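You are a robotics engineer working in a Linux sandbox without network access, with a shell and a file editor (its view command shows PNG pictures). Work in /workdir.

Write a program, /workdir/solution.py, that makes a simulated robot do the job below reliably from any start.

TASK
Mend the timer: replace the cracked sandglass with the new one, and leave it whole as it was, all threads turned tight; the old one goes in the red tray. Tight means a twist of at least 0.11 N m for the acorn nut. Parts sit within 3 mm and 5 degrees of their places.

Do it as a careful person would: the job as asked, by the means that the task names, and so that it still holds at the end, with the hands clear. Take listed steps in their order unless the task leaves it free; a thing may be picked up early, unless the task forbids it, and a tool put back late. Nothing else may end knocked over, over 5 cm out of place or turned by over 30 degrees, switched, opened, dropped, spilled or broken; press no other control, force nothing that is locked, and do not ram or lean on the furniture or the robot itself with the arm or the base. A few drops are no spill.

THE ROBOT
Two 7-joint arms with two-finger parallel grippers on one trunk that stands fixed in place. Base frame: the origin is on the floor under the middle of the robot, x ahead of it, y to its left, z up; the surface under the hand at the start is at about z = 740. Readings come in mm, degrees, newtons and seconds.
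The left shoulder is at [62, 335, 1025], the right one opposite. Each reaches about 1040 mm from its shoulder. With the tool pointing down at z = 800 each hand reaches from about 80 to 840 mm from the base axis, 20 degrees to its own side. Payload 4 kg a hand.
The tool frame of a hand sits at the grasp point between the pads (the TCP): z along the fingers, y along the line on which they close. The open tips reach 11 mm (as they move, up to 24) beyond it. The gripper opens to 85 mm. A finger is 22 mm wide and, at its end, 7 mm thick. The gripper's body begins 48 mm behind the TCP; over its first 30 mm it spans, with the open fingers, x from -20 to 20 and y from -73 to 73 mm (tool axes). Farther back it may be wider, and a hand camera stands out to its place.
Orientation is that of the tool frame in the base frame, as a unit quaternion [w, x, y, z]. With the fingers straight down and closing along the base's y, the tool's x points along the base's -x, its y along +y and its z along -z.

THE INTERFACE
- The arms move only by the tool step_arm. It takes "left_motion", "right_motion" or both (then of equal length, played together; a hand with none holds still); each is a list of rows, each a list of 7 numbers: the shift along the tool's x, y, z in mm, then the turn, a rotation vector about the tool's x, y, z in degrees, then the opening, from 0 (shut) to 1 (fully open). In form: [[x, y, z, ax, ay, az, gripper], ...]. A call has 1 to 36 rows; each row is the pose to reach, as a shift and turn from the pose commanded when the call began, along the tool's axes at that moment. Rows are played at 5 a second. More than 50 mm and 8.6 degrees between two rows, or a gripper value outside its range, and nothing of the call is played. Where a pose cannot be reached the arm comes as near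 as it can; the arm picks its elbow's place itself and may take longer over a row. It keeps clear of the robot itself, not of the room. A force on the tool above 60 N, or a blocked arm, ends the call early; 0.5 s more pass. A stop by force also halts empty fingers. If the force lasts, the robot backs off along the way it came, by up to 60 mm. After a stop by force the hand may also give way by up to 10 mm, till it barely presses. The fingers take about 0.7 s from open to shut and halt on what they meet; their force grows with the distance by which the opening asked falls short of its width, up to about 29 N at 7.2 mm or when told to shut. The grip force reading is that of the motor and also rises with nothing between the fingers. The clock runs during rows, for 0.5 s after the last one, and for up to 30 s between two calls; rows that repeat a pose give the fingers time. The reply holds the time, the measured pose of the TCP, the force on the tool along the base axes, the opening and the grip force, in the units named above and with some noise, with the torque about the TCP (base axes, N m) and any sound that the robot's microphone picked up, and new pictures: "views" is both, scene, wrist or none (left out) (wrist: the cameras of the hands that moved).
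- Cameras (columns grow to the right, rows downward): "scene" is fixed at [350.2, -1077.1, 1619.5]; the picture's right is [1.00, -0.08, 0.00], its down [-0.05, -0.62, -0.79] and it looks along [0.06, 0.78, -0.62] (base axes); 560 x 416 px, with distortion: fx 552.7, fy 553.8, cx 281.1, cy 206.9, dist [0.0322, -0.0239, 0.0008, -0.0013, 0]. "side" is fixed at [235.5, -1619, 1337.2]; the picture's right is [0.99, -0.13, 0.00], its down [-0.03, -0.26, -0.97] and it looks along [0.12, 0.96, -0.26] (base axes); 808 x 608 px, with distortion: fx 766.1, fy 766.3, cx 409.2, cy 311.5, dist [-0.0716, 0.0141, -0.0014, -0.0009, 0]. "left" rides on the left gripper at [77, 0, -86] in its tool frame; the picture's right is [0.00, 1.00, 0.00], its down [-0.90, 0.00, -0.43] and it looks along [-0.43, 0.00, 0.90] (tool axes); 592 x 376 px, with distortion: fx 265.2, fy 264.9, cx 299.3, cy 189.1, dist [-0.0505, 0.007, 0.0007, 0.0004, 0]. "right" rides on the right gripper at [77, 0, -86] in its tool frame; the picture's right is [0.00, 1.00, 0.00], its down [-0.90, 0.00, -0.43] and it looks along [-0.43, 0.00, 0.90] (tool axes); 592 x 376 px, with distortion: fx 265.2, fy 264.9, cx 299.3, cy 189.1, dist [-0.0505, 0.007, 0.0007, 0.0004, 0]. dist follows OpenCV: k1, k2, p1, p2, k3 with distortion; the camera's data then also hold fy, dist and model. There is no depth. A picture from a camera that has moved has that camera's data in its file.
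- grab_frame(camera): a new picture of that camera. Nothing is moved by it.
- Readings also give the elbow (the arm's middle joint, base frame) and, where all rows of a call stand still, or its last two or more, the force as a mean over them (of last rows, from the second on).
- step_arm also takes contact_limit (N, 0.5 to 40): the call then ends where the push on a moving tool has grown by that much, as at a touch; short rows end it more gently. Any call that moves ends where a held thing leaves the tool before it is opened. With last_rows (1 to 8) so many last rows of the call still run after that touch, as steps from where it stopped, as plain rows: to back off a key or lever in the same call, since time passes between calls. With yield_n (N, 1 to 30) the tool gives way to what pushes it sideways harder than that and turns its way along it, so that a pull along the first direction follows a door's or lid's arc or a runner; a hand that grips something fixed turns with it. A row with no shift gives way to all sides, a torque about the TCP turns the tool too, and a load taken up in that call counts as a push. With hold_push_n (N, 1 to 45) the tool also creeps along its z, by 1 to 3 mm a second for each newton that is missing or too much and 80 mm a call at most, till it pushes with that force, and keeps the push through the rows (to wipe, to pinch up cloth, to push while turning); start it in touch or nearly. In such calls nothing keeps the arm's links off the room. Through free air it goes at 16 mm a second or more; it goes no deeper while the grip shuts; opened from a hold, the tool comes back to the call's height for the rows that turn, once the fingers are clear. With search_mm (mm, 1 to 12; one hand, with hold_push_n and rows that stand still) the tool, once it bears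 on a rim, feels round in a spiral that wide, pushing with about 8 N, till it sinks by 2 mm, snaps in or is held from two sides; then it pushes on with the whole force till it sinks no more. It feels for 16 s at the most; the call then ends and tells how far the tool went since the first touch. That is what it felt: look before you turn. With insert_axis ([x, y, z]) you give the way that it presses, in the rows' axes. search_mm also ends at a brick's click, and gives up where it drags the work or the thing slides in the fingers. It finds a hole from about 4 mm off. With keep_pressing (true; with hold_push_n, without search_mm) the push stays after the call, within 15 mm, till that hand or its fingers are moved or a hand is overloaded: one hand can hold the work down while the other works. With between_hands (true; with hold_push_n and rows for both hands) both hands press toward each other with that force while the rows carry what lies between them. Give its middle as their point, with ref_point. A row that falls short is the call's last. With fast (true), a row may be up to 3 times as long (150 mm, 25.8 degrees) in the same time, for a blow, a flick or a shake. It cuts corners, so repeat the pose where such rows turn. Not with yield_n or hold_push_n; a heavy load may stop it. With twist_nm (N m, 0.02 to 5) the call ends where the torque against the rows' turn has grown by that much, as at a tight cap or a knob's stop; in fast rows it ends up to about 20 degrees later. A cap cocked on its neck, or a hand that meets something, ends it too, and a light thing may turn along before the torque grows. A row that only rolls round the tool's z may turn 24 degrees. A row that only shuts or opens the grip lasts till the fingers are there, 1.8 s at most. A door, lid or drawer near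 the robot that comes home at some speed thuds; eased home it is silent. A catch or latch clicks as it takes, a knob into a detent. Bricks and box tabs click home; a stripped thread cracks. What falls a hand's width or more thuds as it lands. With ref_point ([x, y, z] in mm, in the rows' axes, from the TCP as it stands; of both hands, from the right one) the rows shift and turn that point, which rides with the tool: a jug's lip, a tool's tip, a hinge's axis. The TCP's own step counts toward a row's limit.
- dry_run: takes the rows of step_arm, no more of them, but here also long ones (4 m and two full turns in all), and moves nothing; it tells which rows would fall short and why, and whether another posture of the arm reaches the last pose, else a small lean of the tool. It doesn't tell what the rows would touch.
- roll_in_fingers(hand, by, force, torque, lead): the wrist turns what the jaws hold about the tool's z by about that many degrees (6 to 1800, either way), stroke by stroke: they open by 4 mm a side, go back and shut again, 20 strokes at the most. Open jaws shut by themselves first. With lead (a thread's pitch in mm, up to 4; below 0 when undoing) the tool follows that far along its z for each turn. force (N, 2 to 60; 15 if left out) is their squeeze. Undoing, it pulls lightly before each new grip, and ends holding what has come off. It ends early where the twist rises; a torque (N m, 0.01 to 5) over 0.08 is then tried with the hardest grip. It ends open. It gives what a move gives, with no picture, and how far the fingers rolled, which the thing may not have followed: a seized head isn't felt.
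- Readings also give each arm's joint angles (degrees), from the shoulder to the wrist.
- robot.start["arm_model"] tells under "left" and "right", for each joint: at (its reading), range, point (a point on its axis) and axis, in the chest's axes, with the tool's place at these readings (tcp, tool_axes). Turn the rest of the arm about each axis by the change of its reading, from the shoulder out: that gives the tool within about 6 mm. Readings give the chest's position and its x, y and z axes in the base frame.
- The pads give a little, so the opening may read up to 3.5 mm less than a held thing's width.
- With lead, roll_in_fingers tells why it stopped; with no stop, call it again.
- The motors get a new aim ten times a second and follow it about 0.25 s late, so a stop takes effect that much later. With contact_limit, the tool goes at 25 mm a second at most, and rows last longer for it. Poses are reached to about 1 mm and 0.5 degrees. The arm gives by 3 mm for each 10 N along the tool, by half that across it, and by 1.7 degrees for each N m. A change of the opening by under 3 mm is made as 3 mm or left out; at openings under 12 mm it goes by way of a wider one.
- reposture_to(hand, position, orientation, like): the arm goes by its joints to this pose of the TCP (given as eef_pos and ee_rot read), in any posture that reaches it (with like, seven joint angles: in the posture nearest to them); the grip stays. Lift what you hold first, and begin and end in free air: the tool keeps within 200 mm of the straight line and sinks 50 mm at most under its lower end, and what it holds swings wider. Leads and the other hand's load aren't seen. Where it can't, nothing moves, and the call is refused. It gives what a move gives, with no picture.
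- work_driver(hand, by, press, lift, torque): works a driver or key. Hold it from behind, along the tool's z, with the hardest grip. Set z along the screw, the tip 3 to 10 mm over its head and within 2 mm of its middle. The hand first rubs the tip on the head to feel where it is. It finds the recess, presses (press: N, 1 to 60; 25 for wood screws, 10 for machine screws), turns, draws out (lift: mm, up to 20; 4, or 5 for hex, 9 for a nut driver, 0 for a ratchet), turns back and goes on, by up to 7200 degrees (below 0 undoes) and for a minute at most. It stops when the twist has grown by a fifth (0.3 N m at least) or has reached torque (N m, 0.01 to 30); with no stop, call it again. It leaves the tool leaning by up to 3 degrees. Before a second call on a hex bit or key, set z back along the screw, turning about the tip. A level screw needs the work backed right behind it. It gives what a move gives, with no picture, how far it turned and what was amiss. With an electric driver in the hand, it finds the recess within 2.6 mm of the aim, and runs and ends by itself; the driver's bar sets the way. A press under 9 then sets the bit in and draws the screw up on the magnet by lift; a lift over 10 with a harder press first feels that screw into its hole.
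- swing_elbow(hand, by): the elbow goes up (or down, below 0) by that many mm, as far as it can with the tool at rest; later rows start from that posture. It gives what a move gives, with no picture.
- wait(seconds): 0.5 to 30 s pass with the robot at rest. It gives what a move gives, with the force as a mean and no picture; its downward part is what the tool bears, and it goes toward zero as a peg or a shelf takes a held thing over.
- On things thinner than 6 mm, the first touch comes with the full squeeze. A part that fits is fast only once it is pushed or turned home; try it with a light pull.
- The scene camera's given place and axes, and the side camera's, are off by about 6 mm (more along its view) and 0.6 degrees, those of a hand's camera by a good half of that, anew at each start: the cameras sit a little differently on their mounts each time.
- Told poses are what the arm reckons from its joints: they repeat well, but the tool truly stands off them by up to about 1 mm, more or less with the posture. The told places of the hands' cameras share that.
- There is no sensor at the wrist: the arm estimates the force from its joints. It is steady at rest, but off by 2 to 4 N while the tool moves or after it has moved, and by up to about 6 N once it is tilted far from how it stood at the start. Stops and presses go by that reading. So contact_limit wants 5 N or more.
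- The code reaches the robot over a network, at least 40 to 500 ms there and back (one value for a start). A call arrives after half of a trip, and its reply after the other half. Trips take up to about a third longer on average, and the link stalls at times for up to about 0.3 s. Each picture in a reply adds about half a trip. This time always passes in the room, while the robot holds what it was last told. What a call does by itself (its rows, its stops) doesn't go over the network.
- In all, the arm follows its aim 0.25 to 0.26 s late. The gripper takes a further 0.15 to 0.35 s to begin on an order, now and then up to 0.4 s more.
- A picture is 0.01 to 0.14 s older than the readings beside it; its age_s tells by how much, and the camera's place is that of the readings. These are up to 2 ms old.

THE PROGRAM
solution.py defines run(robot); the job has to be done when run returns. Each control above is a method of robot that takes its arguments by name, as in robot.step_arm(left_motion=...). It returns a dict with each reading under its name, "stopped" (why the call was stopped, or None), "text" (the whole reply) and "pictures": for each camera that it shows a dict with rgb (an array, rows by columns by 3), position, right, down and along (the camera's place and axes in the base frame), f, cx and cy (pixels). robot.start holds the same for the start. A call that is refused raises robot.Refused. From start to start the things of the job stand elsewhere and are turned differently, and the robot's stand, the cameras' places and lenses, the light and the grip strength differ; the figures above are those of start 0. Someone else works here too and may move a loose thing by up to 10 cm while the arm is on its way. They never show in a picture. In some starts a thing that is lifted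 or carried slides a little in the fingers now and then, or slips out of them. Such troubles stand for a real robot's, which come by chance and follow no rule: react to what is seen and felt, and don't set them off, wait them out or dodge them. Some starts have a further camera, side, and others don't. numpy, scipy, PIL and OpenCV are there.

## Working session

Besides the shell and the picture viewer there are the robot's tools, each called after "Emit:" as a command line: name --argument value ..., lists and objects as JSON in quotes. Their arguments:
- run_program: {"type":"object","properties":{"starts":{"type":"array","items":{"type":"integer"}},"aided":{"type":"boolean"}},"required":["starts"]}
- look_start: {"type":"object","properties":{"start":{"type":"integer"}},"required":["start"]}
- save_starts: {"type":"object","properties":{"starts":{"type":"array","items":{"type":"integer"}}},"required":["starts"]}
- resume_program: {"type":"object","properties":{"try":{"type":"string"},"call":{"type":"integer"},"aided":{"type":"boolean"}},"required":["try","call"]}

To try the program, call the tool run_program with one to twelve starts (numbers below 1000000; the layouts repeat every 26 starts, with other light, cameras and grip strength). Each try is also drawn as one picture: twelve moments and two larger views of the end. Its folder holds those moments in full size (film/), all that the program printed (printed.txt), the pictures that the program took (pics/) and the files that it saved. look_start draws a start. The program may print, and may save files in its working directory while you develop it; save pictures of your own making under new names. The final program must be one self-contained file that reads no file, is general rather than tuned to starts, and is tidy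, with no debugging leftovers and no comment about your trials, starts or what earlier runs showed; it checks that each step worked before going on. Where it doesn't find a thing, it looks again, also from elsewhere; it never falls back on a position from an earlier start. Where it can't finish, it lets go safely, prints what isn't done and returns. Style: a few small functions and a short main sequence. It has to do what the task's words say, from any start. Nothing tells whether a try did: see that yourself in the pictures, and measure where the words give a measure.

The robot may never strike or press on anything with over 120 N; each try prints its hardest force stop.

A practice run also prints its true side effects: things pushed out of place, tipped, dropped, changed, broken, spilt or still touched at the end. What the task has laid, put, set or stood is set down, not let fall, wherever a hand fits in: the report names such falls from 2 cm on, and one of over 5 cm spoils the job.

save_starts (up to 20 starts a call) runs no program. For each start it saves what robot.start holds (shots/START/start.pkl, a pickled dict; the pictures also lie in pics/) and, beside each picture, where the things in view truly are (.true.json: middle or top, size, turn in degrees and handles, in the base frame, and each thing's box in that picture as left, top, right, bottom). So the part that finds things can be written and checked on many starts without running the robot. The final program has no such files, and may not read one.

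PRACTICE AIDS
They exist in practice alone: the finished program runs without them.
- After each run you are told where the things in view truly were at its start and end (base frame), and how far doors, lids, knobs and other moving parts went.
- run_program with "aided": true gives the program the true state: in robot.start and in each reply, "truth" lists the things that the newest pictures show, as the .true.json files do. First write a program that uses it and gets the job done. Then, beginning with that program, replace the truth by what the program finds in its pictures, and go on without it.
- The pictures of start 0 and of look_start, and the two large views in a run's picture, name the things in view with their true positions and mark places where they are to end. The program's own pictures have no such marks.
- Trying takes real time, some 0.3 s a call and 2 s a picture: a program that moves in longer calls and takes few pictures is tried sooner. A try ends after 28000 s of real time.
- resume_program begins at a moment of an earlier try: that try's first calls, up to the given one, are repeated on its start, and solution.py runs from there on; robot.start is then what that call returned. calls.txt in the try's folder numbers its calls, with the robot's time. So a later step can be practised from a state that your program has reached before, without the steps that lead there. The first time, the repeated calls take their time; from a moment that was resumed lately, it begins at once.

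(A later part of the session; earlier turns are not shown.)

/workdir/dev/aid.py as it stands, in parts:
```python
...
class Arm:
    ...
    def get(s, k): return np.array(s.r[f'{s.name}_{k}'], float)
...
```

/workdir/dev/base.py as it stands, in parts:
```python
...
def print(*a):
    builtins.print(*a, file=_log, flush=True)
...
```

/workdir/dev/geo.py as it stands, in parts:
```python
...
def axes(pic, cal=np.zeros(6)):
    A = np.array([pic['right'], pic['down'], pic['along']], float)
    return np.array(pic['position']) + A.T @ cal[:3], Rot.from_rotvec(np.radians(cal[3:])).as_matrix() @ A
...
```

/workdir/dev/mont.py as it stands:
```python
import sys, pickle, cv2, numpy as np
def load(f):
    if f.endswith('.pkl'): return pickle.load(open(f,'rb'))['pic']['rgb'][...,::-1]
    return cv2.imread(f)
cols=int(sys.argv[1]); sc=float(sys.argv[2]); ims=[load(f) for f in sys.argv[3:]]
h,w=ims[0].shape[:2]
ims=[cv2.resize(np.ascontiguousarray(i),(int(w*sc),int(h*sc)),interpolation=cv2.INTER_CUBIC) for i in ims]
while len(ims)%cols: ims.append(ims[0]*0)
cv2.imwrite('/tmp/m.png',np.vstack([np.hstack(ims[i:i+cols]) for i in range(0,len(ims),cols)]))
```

View /tmp/m.png

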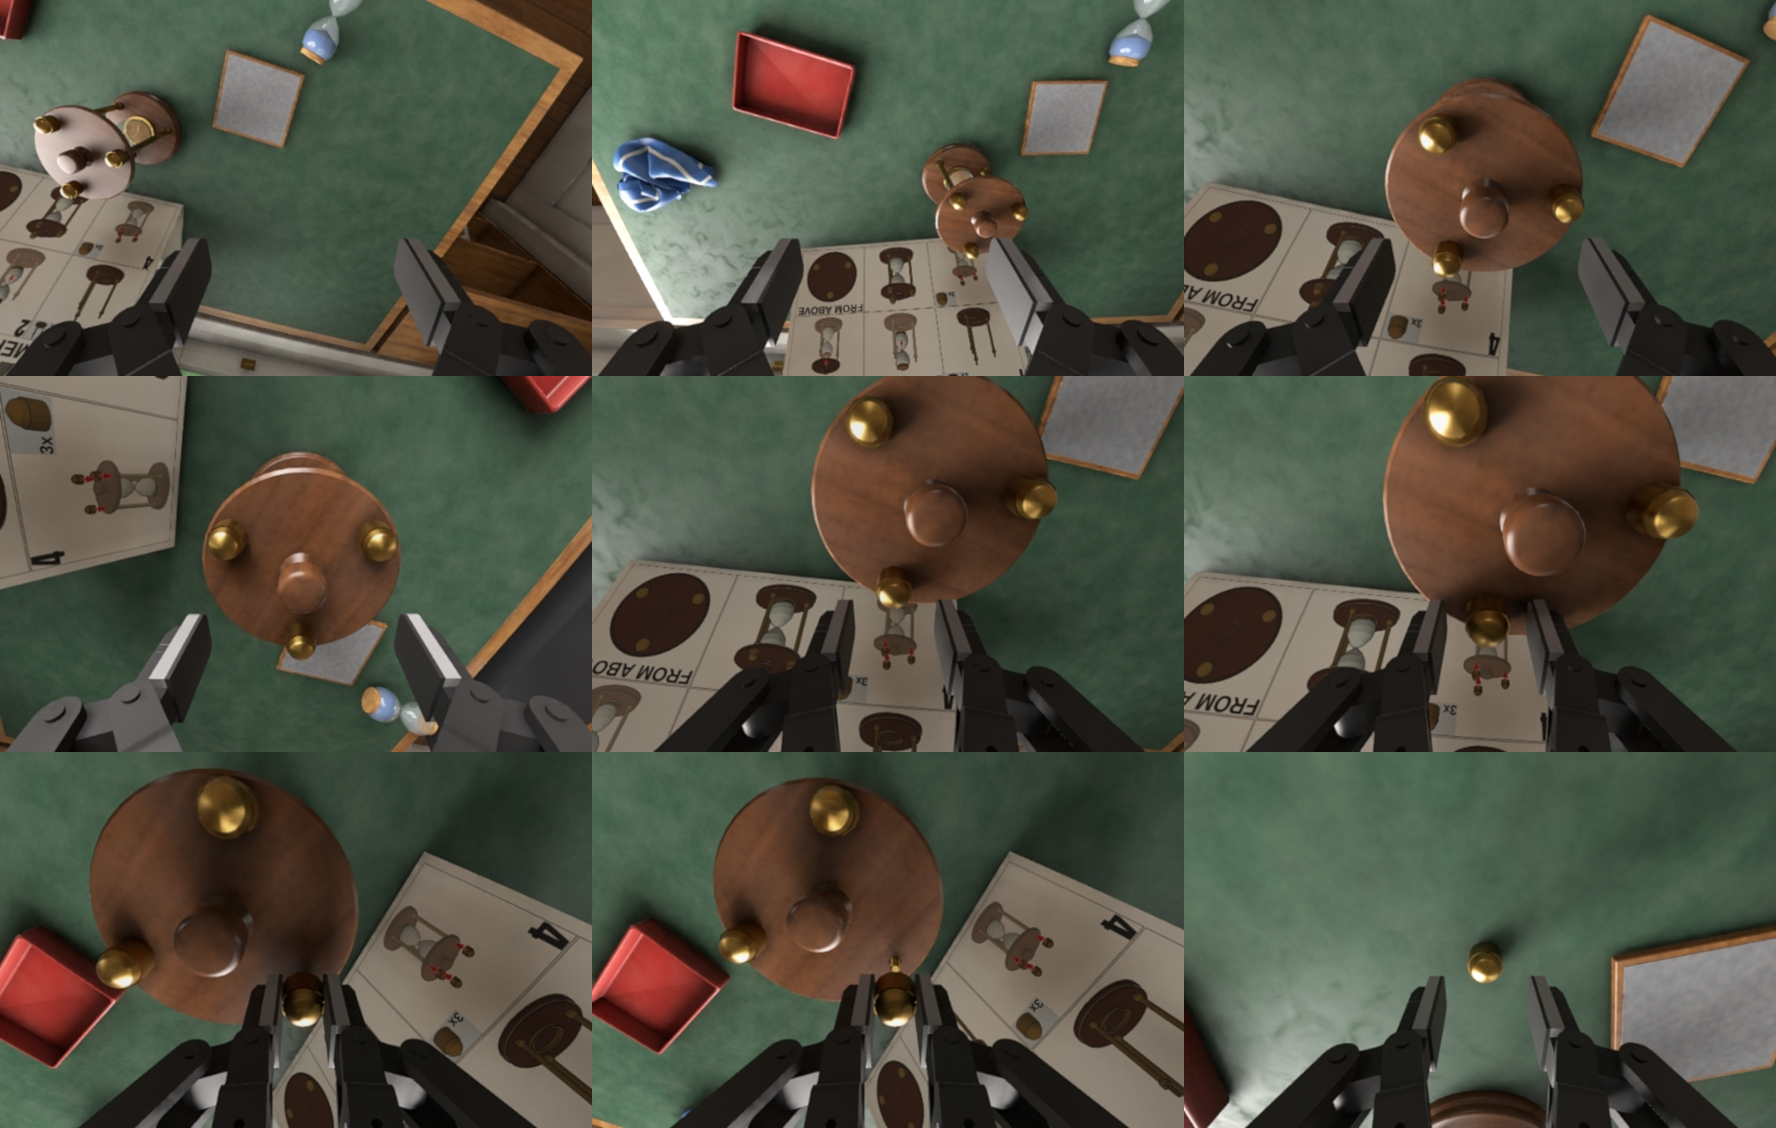

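```bash
cd /workdir; python3 dev/mont.py 3 1 runs/009_start4/{031_studs,036_plateheld1,039_platetable,042_open,049_empty,056_new,058_newabove,061_newheld2,063_newheld4,070_plateside,072_plateheld6,080_nutheld4}.pkl
```

```text
(no output)
```

View /tmp/m.png

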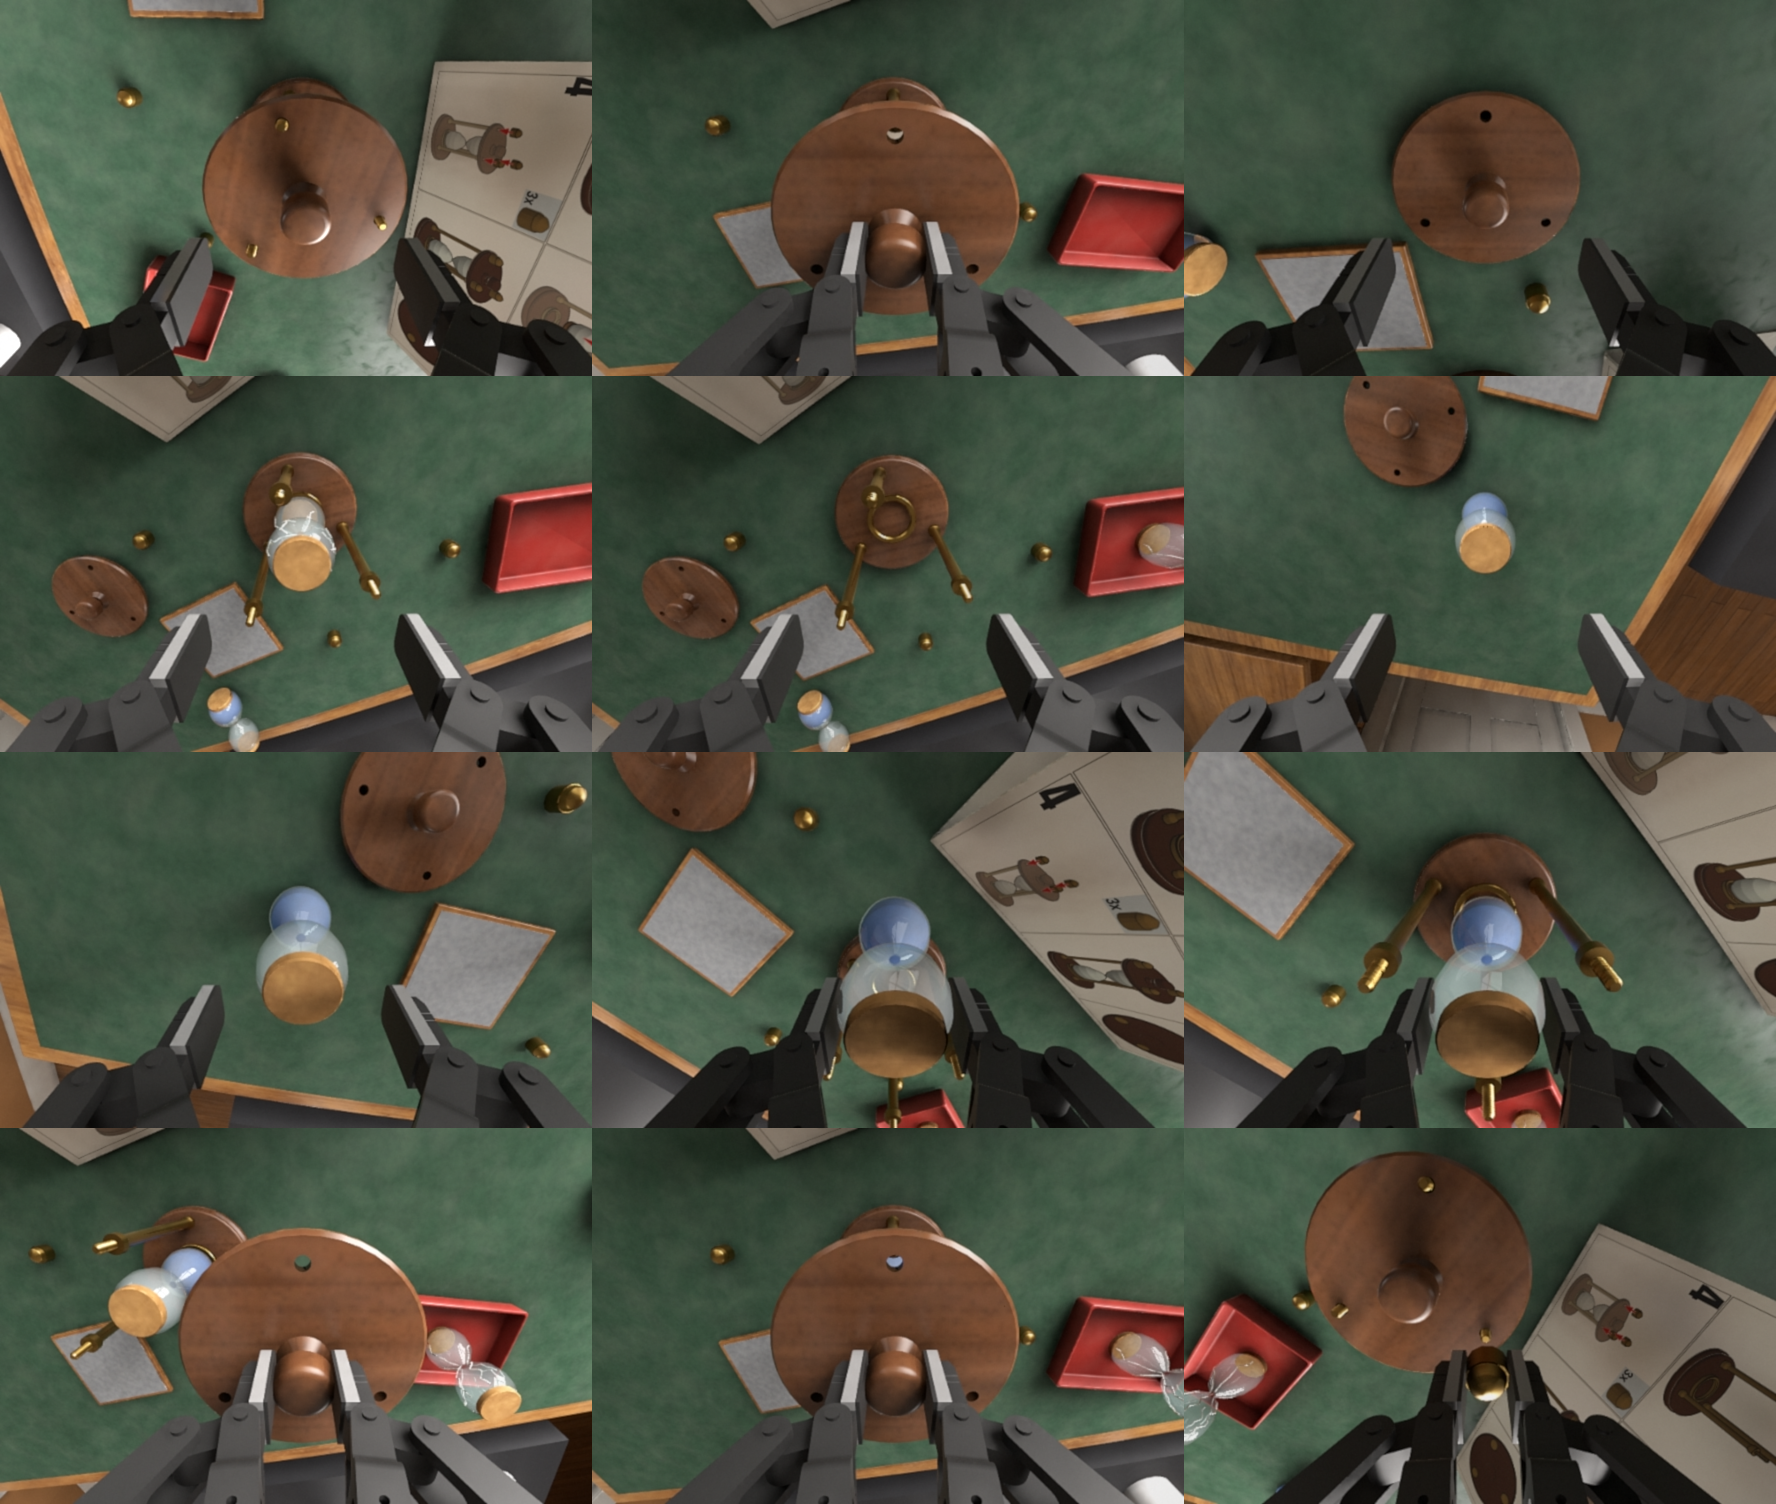

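```bash
cd /workdir; ls runs/009_start4/pics | head -6; cat runs/009_start4/pics/$(ls runs/009_start4/pics | grep json | sed -n 5p) | head -c 900; echo; sed -n 1,12p runs/009_start4/calls.txt | cut -c1-200; python3 - <<'E'
import json,glob,numpy as np,pickle
for s in range(26):
    T={}
    for f in glob.glob(f'shots/{s}/pics/*.true.json'):
        j=json.load(open(f)); j=j if isinstance(j,list) else j.get('things',j)
        for t in j:
            if 'centre' in t: T[t['name']]=t
    F=T['sand timer frame']; c=np.array(F['centre'][:2]); 
    nuts=[c+50*np.array([np.cos(a),np.sin(a)]) for a in np.radians(F['yaw']+90+120*np.arange(3))]
    d=[int(np.linalg.norm(n-[60,330])) for n in nuts]
    g=T.get('new sandglass',{}).get('centre'); tr=T.get('red tray',{}).get('centre')
    print(s,c,int(np.linalg.norm(c-[60,330])),max(d),min(d),'glass',g,int(np.linalg.norm(np.array(g[:2])-c)),'tray',tr, tr and int(np.linalg.norm(np.array(tr[:2])-[60,330])), tr and int(np.linalg.norm(np.array(tr[:2])-c)))
d=pickle.load(open('shots/0/start.pkl','rb')); print(d.keys()); print({k:(v if k!='rgb' else v.shape) for k,v in d['pictures']['left'].items()})
E
```

```text
000_left.json
000_left.png
000_right.json
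000_right.png
000_scene.json
000_scene.png
{"position": [407.5, 305.2, 1215.5], "right": [-0.3369, 0.9415, -0.0045], "down": [0.8495, 0.3059, 0.4299], "along": [0.4061, 0.141, -0.9029], "f": 265.2, "cx": 299.3, "cy": 189.1, "fy": 264.9, "dist": [-0.0505, 0.007, 0.0007, 0.0004, 0], "model": "radial", "age_s": 0.021}
1 2.8 s step_arm
2 4.5 s step_arm
3 4.7 s grab_frame
4 7.8 s step_arm
5 8.0 s grab_frame
6 10.2 s step_arm
7 10.3 s grab_frame
8 13.5 s step_arm
9 13.6 s grab_frame
10 16.9 s step_arm
11 17.0 s grab_frame
12 20.2 s step_arm
0 [346. -36.] 464 513 434 glass [542.0, 189.0, 813.0] 298 tray [473.0, -296.0, 755.0] 749 289
1 [536.  79.] 538 588 512 glass [529.0, 286.0, 813.0] 207 tray [573.0, -187.0, 755.0] 728 268
2 [545.  87.] 542 592 514 glass [477.0, 292.0, 813.0] 215 tray [486.0, -148.0, 755.0] 640 242
3 [545.  46.] 562 608 523 glass [419.0, 290.0, 813.0] 274 tray [448.0, -200.0, 755.0] 656 264
4 [599.  76.] 595 644 561 glass [329.0, 328.0, 765.0] 369 tray [437.0, -210.0, 755.0] 658 328
5 [377.  20.] 443 492 414 glass [328.0, 310.0, 765.0] 294 tray [469.0, -237.0, 755.0] 699 272
6 [510.  -5.] 561 589 511 glass [375.0, 209.0, 765.0] 253 tray [533.0, -250.0, 755.0] 748 246
7 [517.  45.] 538 588 510 glass [667.0, 301.0, 813.0] 296 tray [607.0, -206.0, 755.0] 765 266
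8 [603. 142.] 574 624 550 glass [463.0, 398.0, 813.0] 291 tray [519.0, -70.0, 755.0] 608 228
9 [452. -37.] 536 582 496 glass [616.0, 195.0, 813.0] 284 tray [538.0, -280.0, 755.0] 774 257
10 [575.  24.] 599 636 551 glass [423.0, 218.0, 813.0] 246 tray [473.0, -257.0, 755.0] 717 298
11 [533. 217.] 486 529 442 glass [512.0, 392.0, 813.0] 176 tray [453.0, -61.0, 755.0] 554 289
12 [496.  50.] 518 567 490 glass [544.0, 224.0, 813.0] 180 tray [566.0, -232.0, 755.0] 756 290
13 [623. 121.] 600 650 576 glass [585.0, 364.0, 813.0] 245 tray [522.0, -107.0, 755.0] 635 249
14 [368.  51.] 415 454 368 glass [446.0, 313.0, 813.0] 273 tray [464.0, -152.0, 755.0] 628 224
15 [492.  86.] 496 538 451 glass [513.0, 292.0, 813.0] 207 tray [461.0, -168.0, 755.0] 639 255
16 [633. -16.] 669 709 623 glass [489.0, 102.0, 765.0] 186 tray [511.0, -237.0, 755.0] 724 252
17 [509.  29.] 540 578 493 glass [415.0, 178.0, 813.0] 176 tray [461.0, -221.0, 755.0] 681 254
18 [627. 154.] 593 633 547 glass [385.0, 380.0, 765.0] 331 tray None None None
19 [501.  48.] 523 570 486 glass [601.0, 313.0, 813.0] 283 tray [592.0, -203.0, 755.0] 753 266
20 [453. 103.] 453 503 431 glass [422.0, 347.0, 813.0] 245 tray [472.0, -142.0, 755.0] 626 245
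21 [629.  29.] 643 692 610 glass [383.0, 270.0, 765.0] 344 tray [493.0, -212.0, 755.0] 693 276
22 [386.   2.] 462 504 418 glass [426.0, 220.0, 813.0] 221 tray [486.0, -220.0, 755.0] 695 243
23 [607. 118.] 586 623 538 glass [485.0, 312.0, 813.0] 229 tray None None None
24 [692. 113.] 668 717 637 glass [619.0, 334.0, 813.0] 232 tray [574.0, -109.0, 755.0] 675 251
25 [558. -32.] 615 659 572 glass [475.0, 132.0, 813.0] 183 tray [512.0, -250.0, 755.0] 735 222
dict_keys(['stopped', 'text', 'clock', 'left_eef_pos', 'left_ee_rot', 'left_force', 'left_ft_torque', 'left_opening', 'left_finger_force', 'left_joint angles', 'left_elbow', 'right_eef_pos', 'right_ee_rot', 'right_force', 'right_ft_torque', 'right_opening', 'right_finger_force', 'right_joint angles', 'right_elbow', 'chest position', 'chest axes', 'pictures', 'arm_model'])
{'position': array([ 285.5,  101.4, 1236.7]), 'right': array([ 9.0e-04,  1.0e+00, -1.7e-03]), 'down': array([ 0.9032, -0.    ,  0.4291]), 'along': array([ 0.4291, -0.0018, -0.9032]), 'f': 265.2, 'cx': 299.3, 'cy': 189.1, 'fy': 264.9, 'dist': array([-0.0505,  0.007 ,  0.0007,  0.0004,  0.    ]), 'model': 'radial', 'age_s': 0.05, 'rgb': (376, 592, 3)}
```

```bash
cd /workdir; cat > dev/crop.py <<'E'
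import sys, pickle, cv2, numpy as np
# usage: crop.py scale cols file x0 y0 w h [file ...]
sc=int(sys.argv[1]); cols=int(sys.argv[2]); a=sys.argv[3:]; ims=[]
for i in range(0,len(a),5):
    f=a[i]; x,y,w,h=map(int,a[i+1:i+5])
    im=pickle.load(open(f,'rb'))['pic']['rgb'][...,::-1] if f.endswith('pkl') else cv2.imread(f)
    im=(255*(im[y:y+h,x:x+w]/255.)**0.75).astype(np.uint8)
    ims.append(cv2.resize(im,None,fx=sc,fy=sc,interpolation=cv2.INTER_CUBIC))
while len(ims)%cols: ims.append(ims[0]*0)
cv2.imwrite('/tmp/m.png',np.vstack([np.hstack(ims[i:i+cols]) for i in range(0,len(ims),cols)]))
E
R=runs/009_start4; python3 dev/crop.py 4 3 $R/008_nutin.pkl 400 70 120 100 $R/008_nutin.pkl 300 100 120 100 $R/011_nutheld0.pkl 60 165 120 100 $R/012_nutheld1.pkl 245 185 120 100 $R/063_newheld4.pkl 160 160 120 100 $R/070_plateside.pkl 70 60 120 100
```

```text
(no output)
```

View /tmp/m.png

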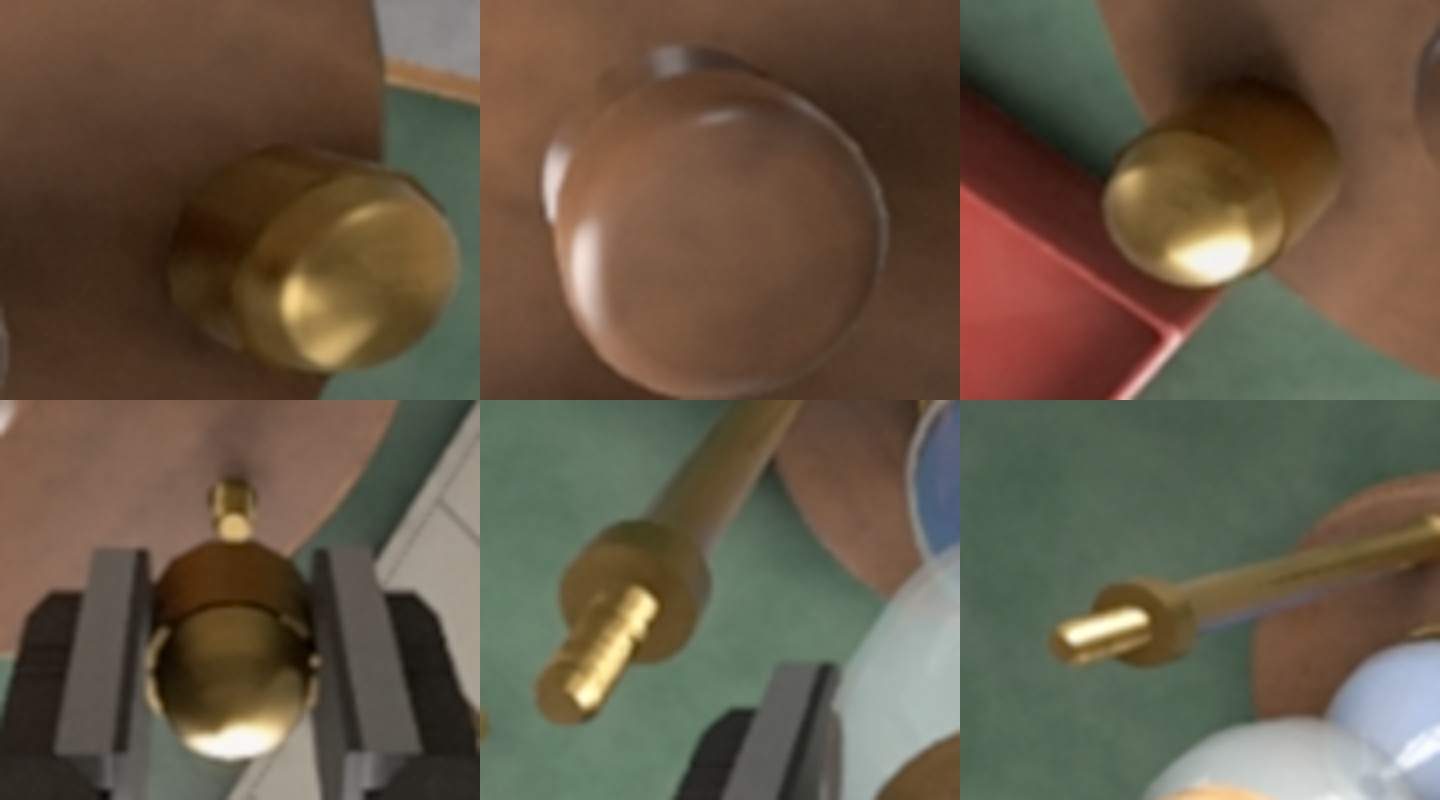

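```bash
cd /workdir; python3 - <<'E'
import pickle,numpy as np,cv2
ims=[]
for s in range(26):
    p=pickle.load(open(f'shots/{s}/start.pkl','rb'))['pictures']['left']; im=p['rgb']
    h=cv2.cvtColor(im,cv2.COLOR_RGB2HSV); m=(h[...,0]>45)&(h[...,0]<90)&(h[...,1]>50)
    c=np.median(im[m],0); print(s,c,(c/c[1]).round(2),round(m.mean(),2),p['f'],end=' | ')
    ims.append(cv2.resize(im[...,::-1],None,fx=.6,fy=.6,interpolation=cv2.INTER_AREA))
cv2.imwrite('/tmp/m.png',np.vstack([np.hstack(ims[i:i+5]) for i in range(0,25,5)]))
E
```

```text
0 [66. 89. 72.] [0.74 1.   0.81] 0.46 265.2 | 1 [ 78. 103.  86.] [0.76 1.   0.83] 0.26 265.2 | 2 [70. 93. 75.] [0.75 1.   0.81] 0.5 265.2 | 3 [ 79. 103.  83.] [0.77 1.   0.81] 0.45 265.2 | 4 [67. 87. 69.] [0.77 1.   0.79] 0.4 265.2 | 5 [62. 81. 61.] [0.77 1.   0.75] 0.48 265.2 | 6 [ 90. 121.  95.] [0.74 1.   0.79] 0.41 265.2 | 7 [ 97. 128. 109.] [0.76 1.   0.85] 0.27 265.2 | 8 [73. 90. 68.] [0.81 1.   0.76] 0.41 265.2 | 9 [ 78. 102.  83.] [0.76 1.   0.81] 0.26 265.2 | 10 [102. 132. 106.] [0.77 1.   0.8 ] 0.34 265.2 | 11 [74. 97. 74.] [0.76 1.   0.76] 0.52 265.2 | 12 [ 89. 112.  86.] [0.79 1.   0.77] 0.24 265.2 | 13 [63. 83. 65.] [0.76 1.   0.78] 0.54 265.2 | 14 [ 80. 100.  77.] [0.8  1.   0.77] 0.44 265.2 | 15 [83. 99. 69.] [0.84 1.   0.7 ] 0.0 265.2 | 16 [67. 91. 70.] [0.74 1.   0.77] 0.51 265.2 | 17 [64. 78. 59.] [0.82 1.   0.76] 0.35 265.2 | 18 [67. 88. 73.] [0.76 1.   0.83] 0.35 265.2 | 19 [72. 96. 76.] [0.75 1.   0.79] 0.37 265.2 | 20 [77. 98. 74.] [0.79 1.   0.76] 0.47 265.2 | 21 [57. 74. 59.] [0.77 1.   0.8 ] 0.43 265.2 | 22 [69. 90. 71.] [0.77 1.   0.79] 0.49 265.2 | 23 [ 83. 103.  76.] [0.81 1.   0.74] 0.37 265.2 | 24 [ 80. 100.  78.] [0.8  1.   0.78] 0.31 265.2 | 25 [ 83. 106.  82.] [0.78 1.   0.77] 0.47 265.2 | 
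```

View /tmp/m.png

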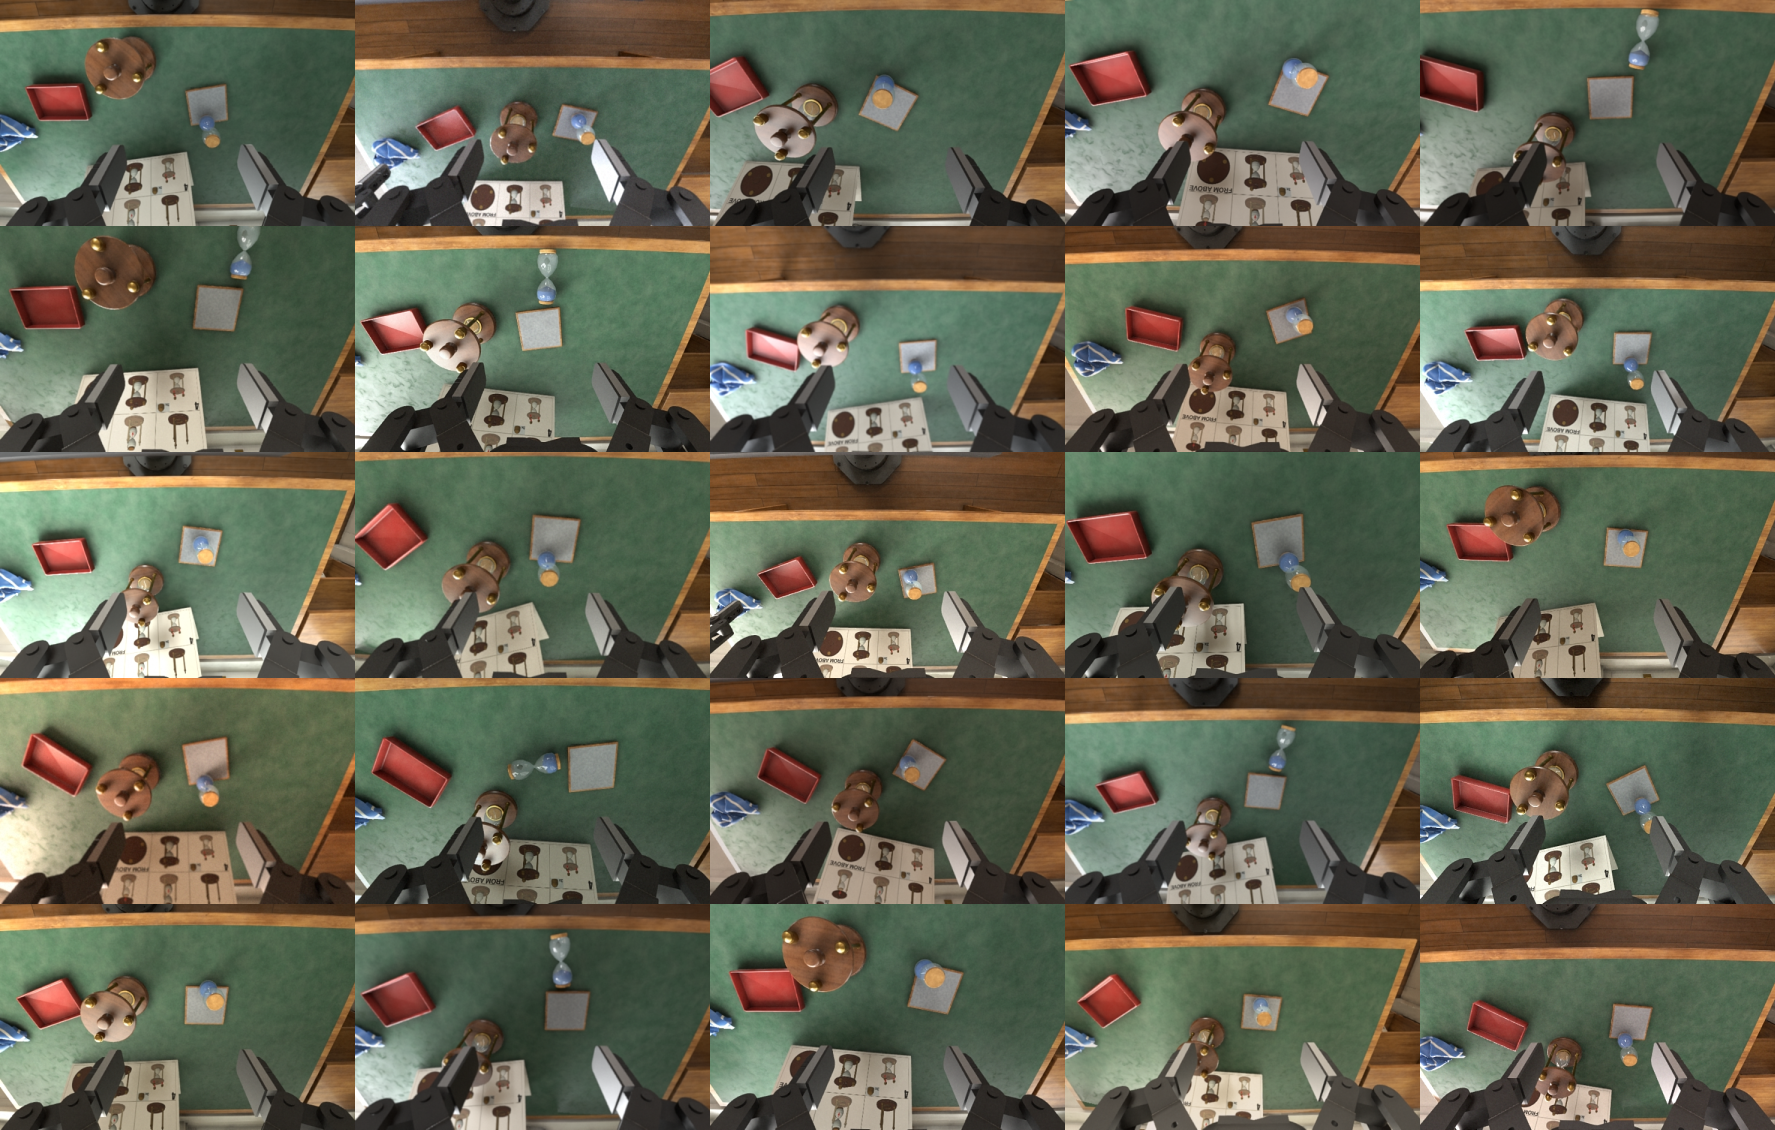

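```bash
mkdir -p /workdir/dev/src; cd /workdir; cat > dev/vis.py <<'E'
import cv2
import numpy as np
from scipy.optimize import least_squares
from scipy.spatial.transform import Rotation

TABLE = 740.0
POSTS = np.array([90.0, 210.0, 330.0])
FELT = np.array([0.76, 1.0, 0.79])


def unit(angle):
    return np.stack([np.cos(np.radians(angle)), np.sin(np.radians(angle))], -1)


def lathe(stuff, rings, at=(0, 0, 0), sides=60):
    circle = unit(np.arange(sides) * 360 / sides)
    return stuff, np.vstack([np.c_[r * circle, np.full(sides, z)] for r, z in rings]) + at


def place(pose, points):
    return Rotation.from_euler('xyz', pose[3:], degrees=True).apply(points) + pose[:3]


def at_post(k, z):
    return np.r_[50 * unit(POSTS[k]), z]

G = dict(nr=10.5, nh=13, dr=9.5, dh=9, pr=64, pb=1.0, br=66, sr=3, cr=6.5, ch=4, qr=4.5, hr=3.6, kr=13.5, gr=20, gh=8, ur=25.5, uz=26, sh=166, bb=1.5)
def nut(at=(0, 0, 0)):
    return [lathe('brass', [(G['nr'], 0), (G['nr'], G['nh'])], at),
            lathe('brass', [(G['dr'] * c, G['nh'] + G['dh'] * s) for c, s in unit(np.arange(0, 90, 12))], at)]
def disc(z=0):
    return [lathe('wood', [(G['pr'] - G['pb'], z), (G['pr'], z + G['pb']), (G['pr'], z + 10 - G['pb']), (G['pr'] - G['pb'], z + 10)], sides=120)]
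def knob(z=0):
    return [lathe(None, [(14, z + 10), (14, z + 33), (10, z + 37)])]
def plate():
    return disc() + [lathe('hole', [(G['hr'], 0)], at_post(k, 10)) for k in range(3)] + knob()
def base():
    return [lathe('wood', [(G['br'], 0), (G['br'], 18 - G['bb']), (G['br'] - G['bb'], 18)], sides=120)]
def posts():
    return [lathe('brass', r, at_post(k, 0)) for k in range(3) for r in ([(G['qr'], 22), (G['qr'], 146)], [(G['cr'], 148 - G['ch']), (G['cr'], 148)], [(G['sr'], 148), (G['sr'], G['sh'])])]
def glass(z=0, sand='blue'):
    bulb = [(19, 8), (23.5, 16), (G['ur'], G['uz']), (23.5, 36), (17, 47), (4, 62)]
    return [lathe('cork', [(G['gr'], z), (G['gr'], z + G['gh'])]), lathe(sand, [(r, z + h) for r, h in bulb]),
            lathe('glass', [(r, z + 130 - h) for r, h in bulb]), lathe('cork', [(G['gr'], z + 130 - G['gh']), (G['gr'], z + 130)])]
def timer(nuts):
    parts = base() + disc(148) + knob(148)
    for k, rise in enumerate(nuts):
        parts += [lathe('brass', [(G['sr'], 158), (G['sr'], G['sh'])], at_post(k, 0))] if rise is None else nut(at_post(k, 158 + rise))
    return parts


class View:
    mount = np.zeros(6)
    gain = np.ones(3)

    def __init__(self, picture, tcp, axes, opening):
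        self.picture, self.tcp, self.axes = picture, tcp, axes
        self.rgb = (picture['rgb'] * self.gain).astype(np.float32)
        self.cam = np.array([picture['right'], picture['down'], picture['along']], float)
        self.hidden = np.zeros(self.rgb.shape[:2], np.uint8)
        tip, y = 25 - 13 * (opening / 85) ** 2.5, opening / 2
        for box in ([(12.5, y - 1, y + 9, tip), (12.5, y - 1, y + 9, tip - 38)], [(14, y + 4, y + 16, tip - 16), (22, y + 4, y + 22, tip - 45)], [(20, y - 4, y + 22, tip - 38), (22, 5, 75, -55)]):
            for side in (1, -1):
                corners = [(sx * x, side * w, z) for x, *ys, z in box for w in ys for sx in (1, -1)]
                cv2.fillConvexPoly(self.hidden, cv2.convexHull(self.project(tcp + corners @ axes.T).astype(np.int32)), 1)

    def project(self, points, mount=None):
        mount = self.mount if mount is None else mount
        pic = self.picture
        q = ((points - pic['position']) @ self.cam.T - mount[:3]) @ Rotation.from_rotvec(mount[3:], degrees=True).as_matrix()
        x, y = np.clip(np.moveaxis(q[..., :2] / np.maximum(q[..., 2:], 1), -1, 0), -2, 2)
        k1, k2, p1, p2, k3 = pic['dist']
        r2 = x * x + y * y
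        s = 1 + k1 * r2 + k2 * r2 ** 2 + k3 * r2 ** 3
        return np.stack([pic['f'] * (x * s + 2 * p1 * x * y + p2 * (r2 + 2 * x * x)) + pic['cx'],
                         pic['fy'] * (y * s + 2 * p2 * x * y + p1 * (r2 + 2 * y * y)) + pic['cy']], -1)


def sample(image, uv, outside=0, how=cv2.INTER_LINEAR):
    return cv2.remap(image, uv.astype(np.float32), None, how, borderValue=outside)


def outline(view, parts, pose):
    """Points on the visible outlines of convex parts, listed from far to near."""
    label = np.zeros(view.hidden.shape, np.uint8)
    found = []
    for i, (stuff, points) in enumerate(parts, 1):
        uv = view.project(place(pose, points)).astype(np.float32)
        hull = cv2.convexHull(uv, returnPoints=False)[:, 0]
        cv2.fillConvexPoly(label, (uv[hull] * 16).astype(np.int32), i, shift=4)
        hull = np.r_[hull, hull[0]]
        step = np.diff(uv[hull], axis=0)
        way = np.r_[0, np.cumsum(np.hypot(*step.T))]
        s = np.linspace(0, way[-1], int(np.clip(way[-1] / 2, 12, 150)), endpoint=False)
        rows = np.c_[points[hull], uv[hull]]
        rows = np.stack([np.interp(s, way, column) for column in rows.T], 1)
        along = np.roll(rows[:, 3:], -1, 0) - np.roll(rows[:, 3:], 1, 0)
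        if stuff:
            found.append(np.c_[rows, along[:, ::-1] * [1, -1] / (np.hypot(*along.T)[:, None] + 1e-9), np.full(len(s), i)])
    label[view.hidden > 0] = 255
    rows = np.vstack(found)
    part = rows[:, 7].astype(int)
    near = sample(label, rows[:, None, 3:5] + rows[:, None, 5:7] * np.array([[-2], [0], [2], [3.5]]), 255, cv2.INTER_NEAREST)
    stuff = np.array([''] + [str(p[0]) for p in parts] + [''] * 255)
    keep = (near.max(1) <= part) & (stuff[near[:, 2]] != stuff[part])
    return rows[keep, :3], rows[keep, 3:5], rows[keep, 5:7], part[keep]

MIX = np.array([[1, -1, 0], [0, 1, -1], [0.12, 0.12, 0.12]]).T
def edges(view, uv, normal, span):
    """Offset and strength of the best colour edge across each outline point."""
    t = np.arange(-span - 1, span + 1.1, 0.5)
    tangent = normal[:, None, ::-1] * [1, -1]
    line = uv[:, None] + t[:, None] * normal[:, None]
    rgb = sum(sample(view.rgb, line + k * tangent) for k in (-1, 0, 1)) / 3
    colour = rgb @ MIX / (rgb.mean((1, 2), keepdims=True) + 20)
    change = np.linalg.norm(colour[:, 4:] - colour[:, :-4], axis=2)
    t = t[2:-2]
    best = np.clip((change * np.exp(-0.5 * (t / span) ** 2)).argmax(1), 2, len(t) - 3)
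    a, b, c = (change[np.arange(len(uv)), best + k] for k in (-2, 0, 2))
    peak = (b > a) & (b > c)
    return t[best] + np.where(peak, 0.5 * (c - a) / (2 * b - a - c + 1e-9), 0), np.minimum(b * peak / 0.15, 1)


def fit(views, parts, pose, slack, spans=(10, 6, 3, 3), mount_slack=0):
    scale = np.r_[slack, np.ones(6) * mount_slack]
    start, x = np.r_[pose, View.mount], np.zeros(12)
    for span in spans:
        pairs = []
        for view in views:
            view.mount = (start + scale * x)[6:]
            points, uv, normal, part = outline(view, parts, (start + scale * x)[:6])
            del view.mount
            if len(uv):
                offset, strength = edges(view, uv, normal, span)
                pairs.append((view, points, uv + offset[:, None] * normal, normal, strength))
        if not pairs:
            return pose, 0.0
        def misses(x):
            now = start + scale * x
            return np.concatenate([((v.project(place(now[:6], p), now[6:]) - uv) * n).sum(1) for v, p, uv, n, w in pairs])
        weight = np.concatenate([p[4] for p in pairs])
        x = least_squares(lambda x: np.r_[misses(x) * weight, x], x, loss='cauchy', f_scale=span / 5, max_nfev=12).x
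    View.mount = (start + scale * x)[6:]
    return (start + scale * x)[:6], float(np.mean(weight * (abs(misses(x)) < 1.2)))
E
cat > dev/vt.py <<'E'
import sys, glob, pickle, numpy as np, cv2
sys.path.insert(0, '/workdir/dev')
import vis as V
np.set_printoptions(precision=2, suppress=True, linewidth=200)
def ld(f): return pickle.load(open(f, 'rb'))
def view(f):
    d = ld(f); v = V.View(d['pic'], d['p'], d['R'], float(d.get('opening', 85))); v.truth = d['truth']; v.f = f; return v
def tr(v, name, near=None):
    c = [t for t in v.truth if t['name'] == name and 'centre' in t]
    if not c: return None
    t = c[0] if near is None else min(c, key=lambda t: np.linalg.norm(np.array(t['centre'][:2]) - near[:2]))
    return np.array([*t['centre'], t['tilt'], 0, t['yaw']], float)
def frame(v):
    t = tr(v, 'sand timer frame')
    if t is None: return None
    t[2] = 740; t[3] = 0; return t
def draw(v, parts, pose, sc=2, span=3, box=None):
    im = np.clip(255 * (v.rgb[..., ::-1] / 255) ** 0.75, 0, 255).astype(np.uint8)
    im = cv2.resize(im, None, fx=sc, fy=sc, interpolation=cv2.INTER_CUBIC)
    cs, _ = cv2.findContours(cv2.resize(v.hidden, None, fx=sc, fy=sc), cv2.RETR_LIST, cv2.CHAIN_APPROX_SIMPLE); cv2.drawContours(im, cs, -1, (255, 0, 255))
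    P, uv, n, part = V.outline(v, parts, pose)
    if len(uv):
        off, w = V.edges(v, uv, n, span)
        for p, q, o, s in zip(uv, uv + off[:, None] * n, off, w):
            a = tuple(int(c) for c in (p + .5) * sc); b = tuple(int(c) for c in (q + .5) * sc)
            cv2.line(im, a, b, (0, 0, 255)); cv2.circle(im, a, 1, (255, 255, 0) if abs(o) < 1.2 and s > .5 else (0, 0, 255), -1)
    if box is not None: x, y, w, h = [int(k * sc) for k in box]; im = im[y:y + h, x:x + w]
    return im
def show(ims, cols):
    ims = list(ims)
    while len(ims) % cols: ims.append(ims[0] * 0)
    cv2.imwrite('/tmp/m.png', np.vstack([np.hstack(ims[i:i + cols]) for i in range(0, len(ims), cols)]))
def calib(run, verbose=True):
    V.View.mount = np.zeros(6)
    fs = sorted(glob.glob(run + '/*_cal.pkl')) or sorted(glob.glob(run + '/c[0-3].pkl'))
    vs = [view(f) for f in fs]; F = frame(vs[0])
    pose, q = V.fit(vs, V.timer([0, 0, 0]), F, [5, 5, 0, 0, 0, 5], (16, 12, 8, 5, 3, 3), np.array([4, 4, 4, .5, .5, .5]))
    if verbose: print(run, 'mount', V.View.mount, 'err', pose - F, 'q %.2f' % q)
    return vs, pose
E
python3 - <<'E'
import sys; sys.path.insert(0,'dev')
from vt import *
import time
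for run in sorted(glob.glob('runs/00[6789]_start*')):
    t=time.time(); vs,pose=calib(run)
print(time.time()-t)
vs,pose=calib('runs/009_start4')
show([draw(v,V.timer([0,0,0]),pose,3,box=(150,50,300,260)) for v in vs],2)
E
```

```text
runs/006_start1 mount [-2.32 -0.21 -2.71 -0.35 -0.06 -0.07] err [ 0.12 -0.29  0.    0.    0.    0.15] q 0.86
runs/006_start15 mount [-0.75 -2.38  0.38  0.01 -0.15 -0.01] err [-0.52  0.86  0.    0.    0.    0.27] q 0.78
runs/006_start2 mount [-0.44 -5.06  0.11 -0.1  -0.1  -0.03] err [-0.19  0.13  0.    0.    0.    0.31] q 0.85
runs/006_start6 mount [-3.74  2.48 -5.24  0.18  0.08  0.06] err [ 0.34 -0.66  0.    0.    0.   -0.16] q 0.87
runs/007_start0 mount [11.22 -3.15  0.94 -0.51 -4.05  8.96] err [ -0.7   -0.01   0.     0.     0.   -10.16] q 0.84
runs/007_start12 mount [ 0.81  0.39 -4.63  0.05  0.07  0.06] err [-0.25 -0.15  0.    0.    0.   -0.2 ] q 0.88
runs/007_start14 mount [ 2.35 -3.89  3.46  0.19 -0.31 -0.1 ] err [ 0.6  -0.56  0.    0.    0.    0.27] q 0.85
runs/007_start20 mount [-0.4  -3.9   2.04 -0.41 -0.05 -0.04] err [-0.08 -0.19  0.    0.    0.   -0.03] q 0.83
runs/007_start3 mount [-0.3  -0.84 -2.07 -0.12 -0.01 -0.05] err [1.17 0.57 0.   0.   0.   0.74] q 0.84
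runs/007_start9 mount [-0.12 -4.12 -4.85 -0.18  0.63  0.04] err [-1.29  0.34  0.    0.    0.    0.47] q 0.85
runs/008_start0 mount [-2.17 -3.51  0.62 -0.42  0.12  0.09] err [-0.81 -0.22  0.    0.    0.   -0.32] q 0.82
runs/008_start13 mount [-13.     5.17   2.22  -0.02   5.47 -11.79] err [-0.12  0.29  0.    0.    0.   12.72] q 0.83Traceback (most recent call last):
  File "<stdin>", line 5, in <module>
  File "/workdir/dev/vt.py", line 36, in calib
    vs = [view(f) for f in fs]; F = frame(vs[0])
                                          ~~^^^
IndexError: list index out of range
```

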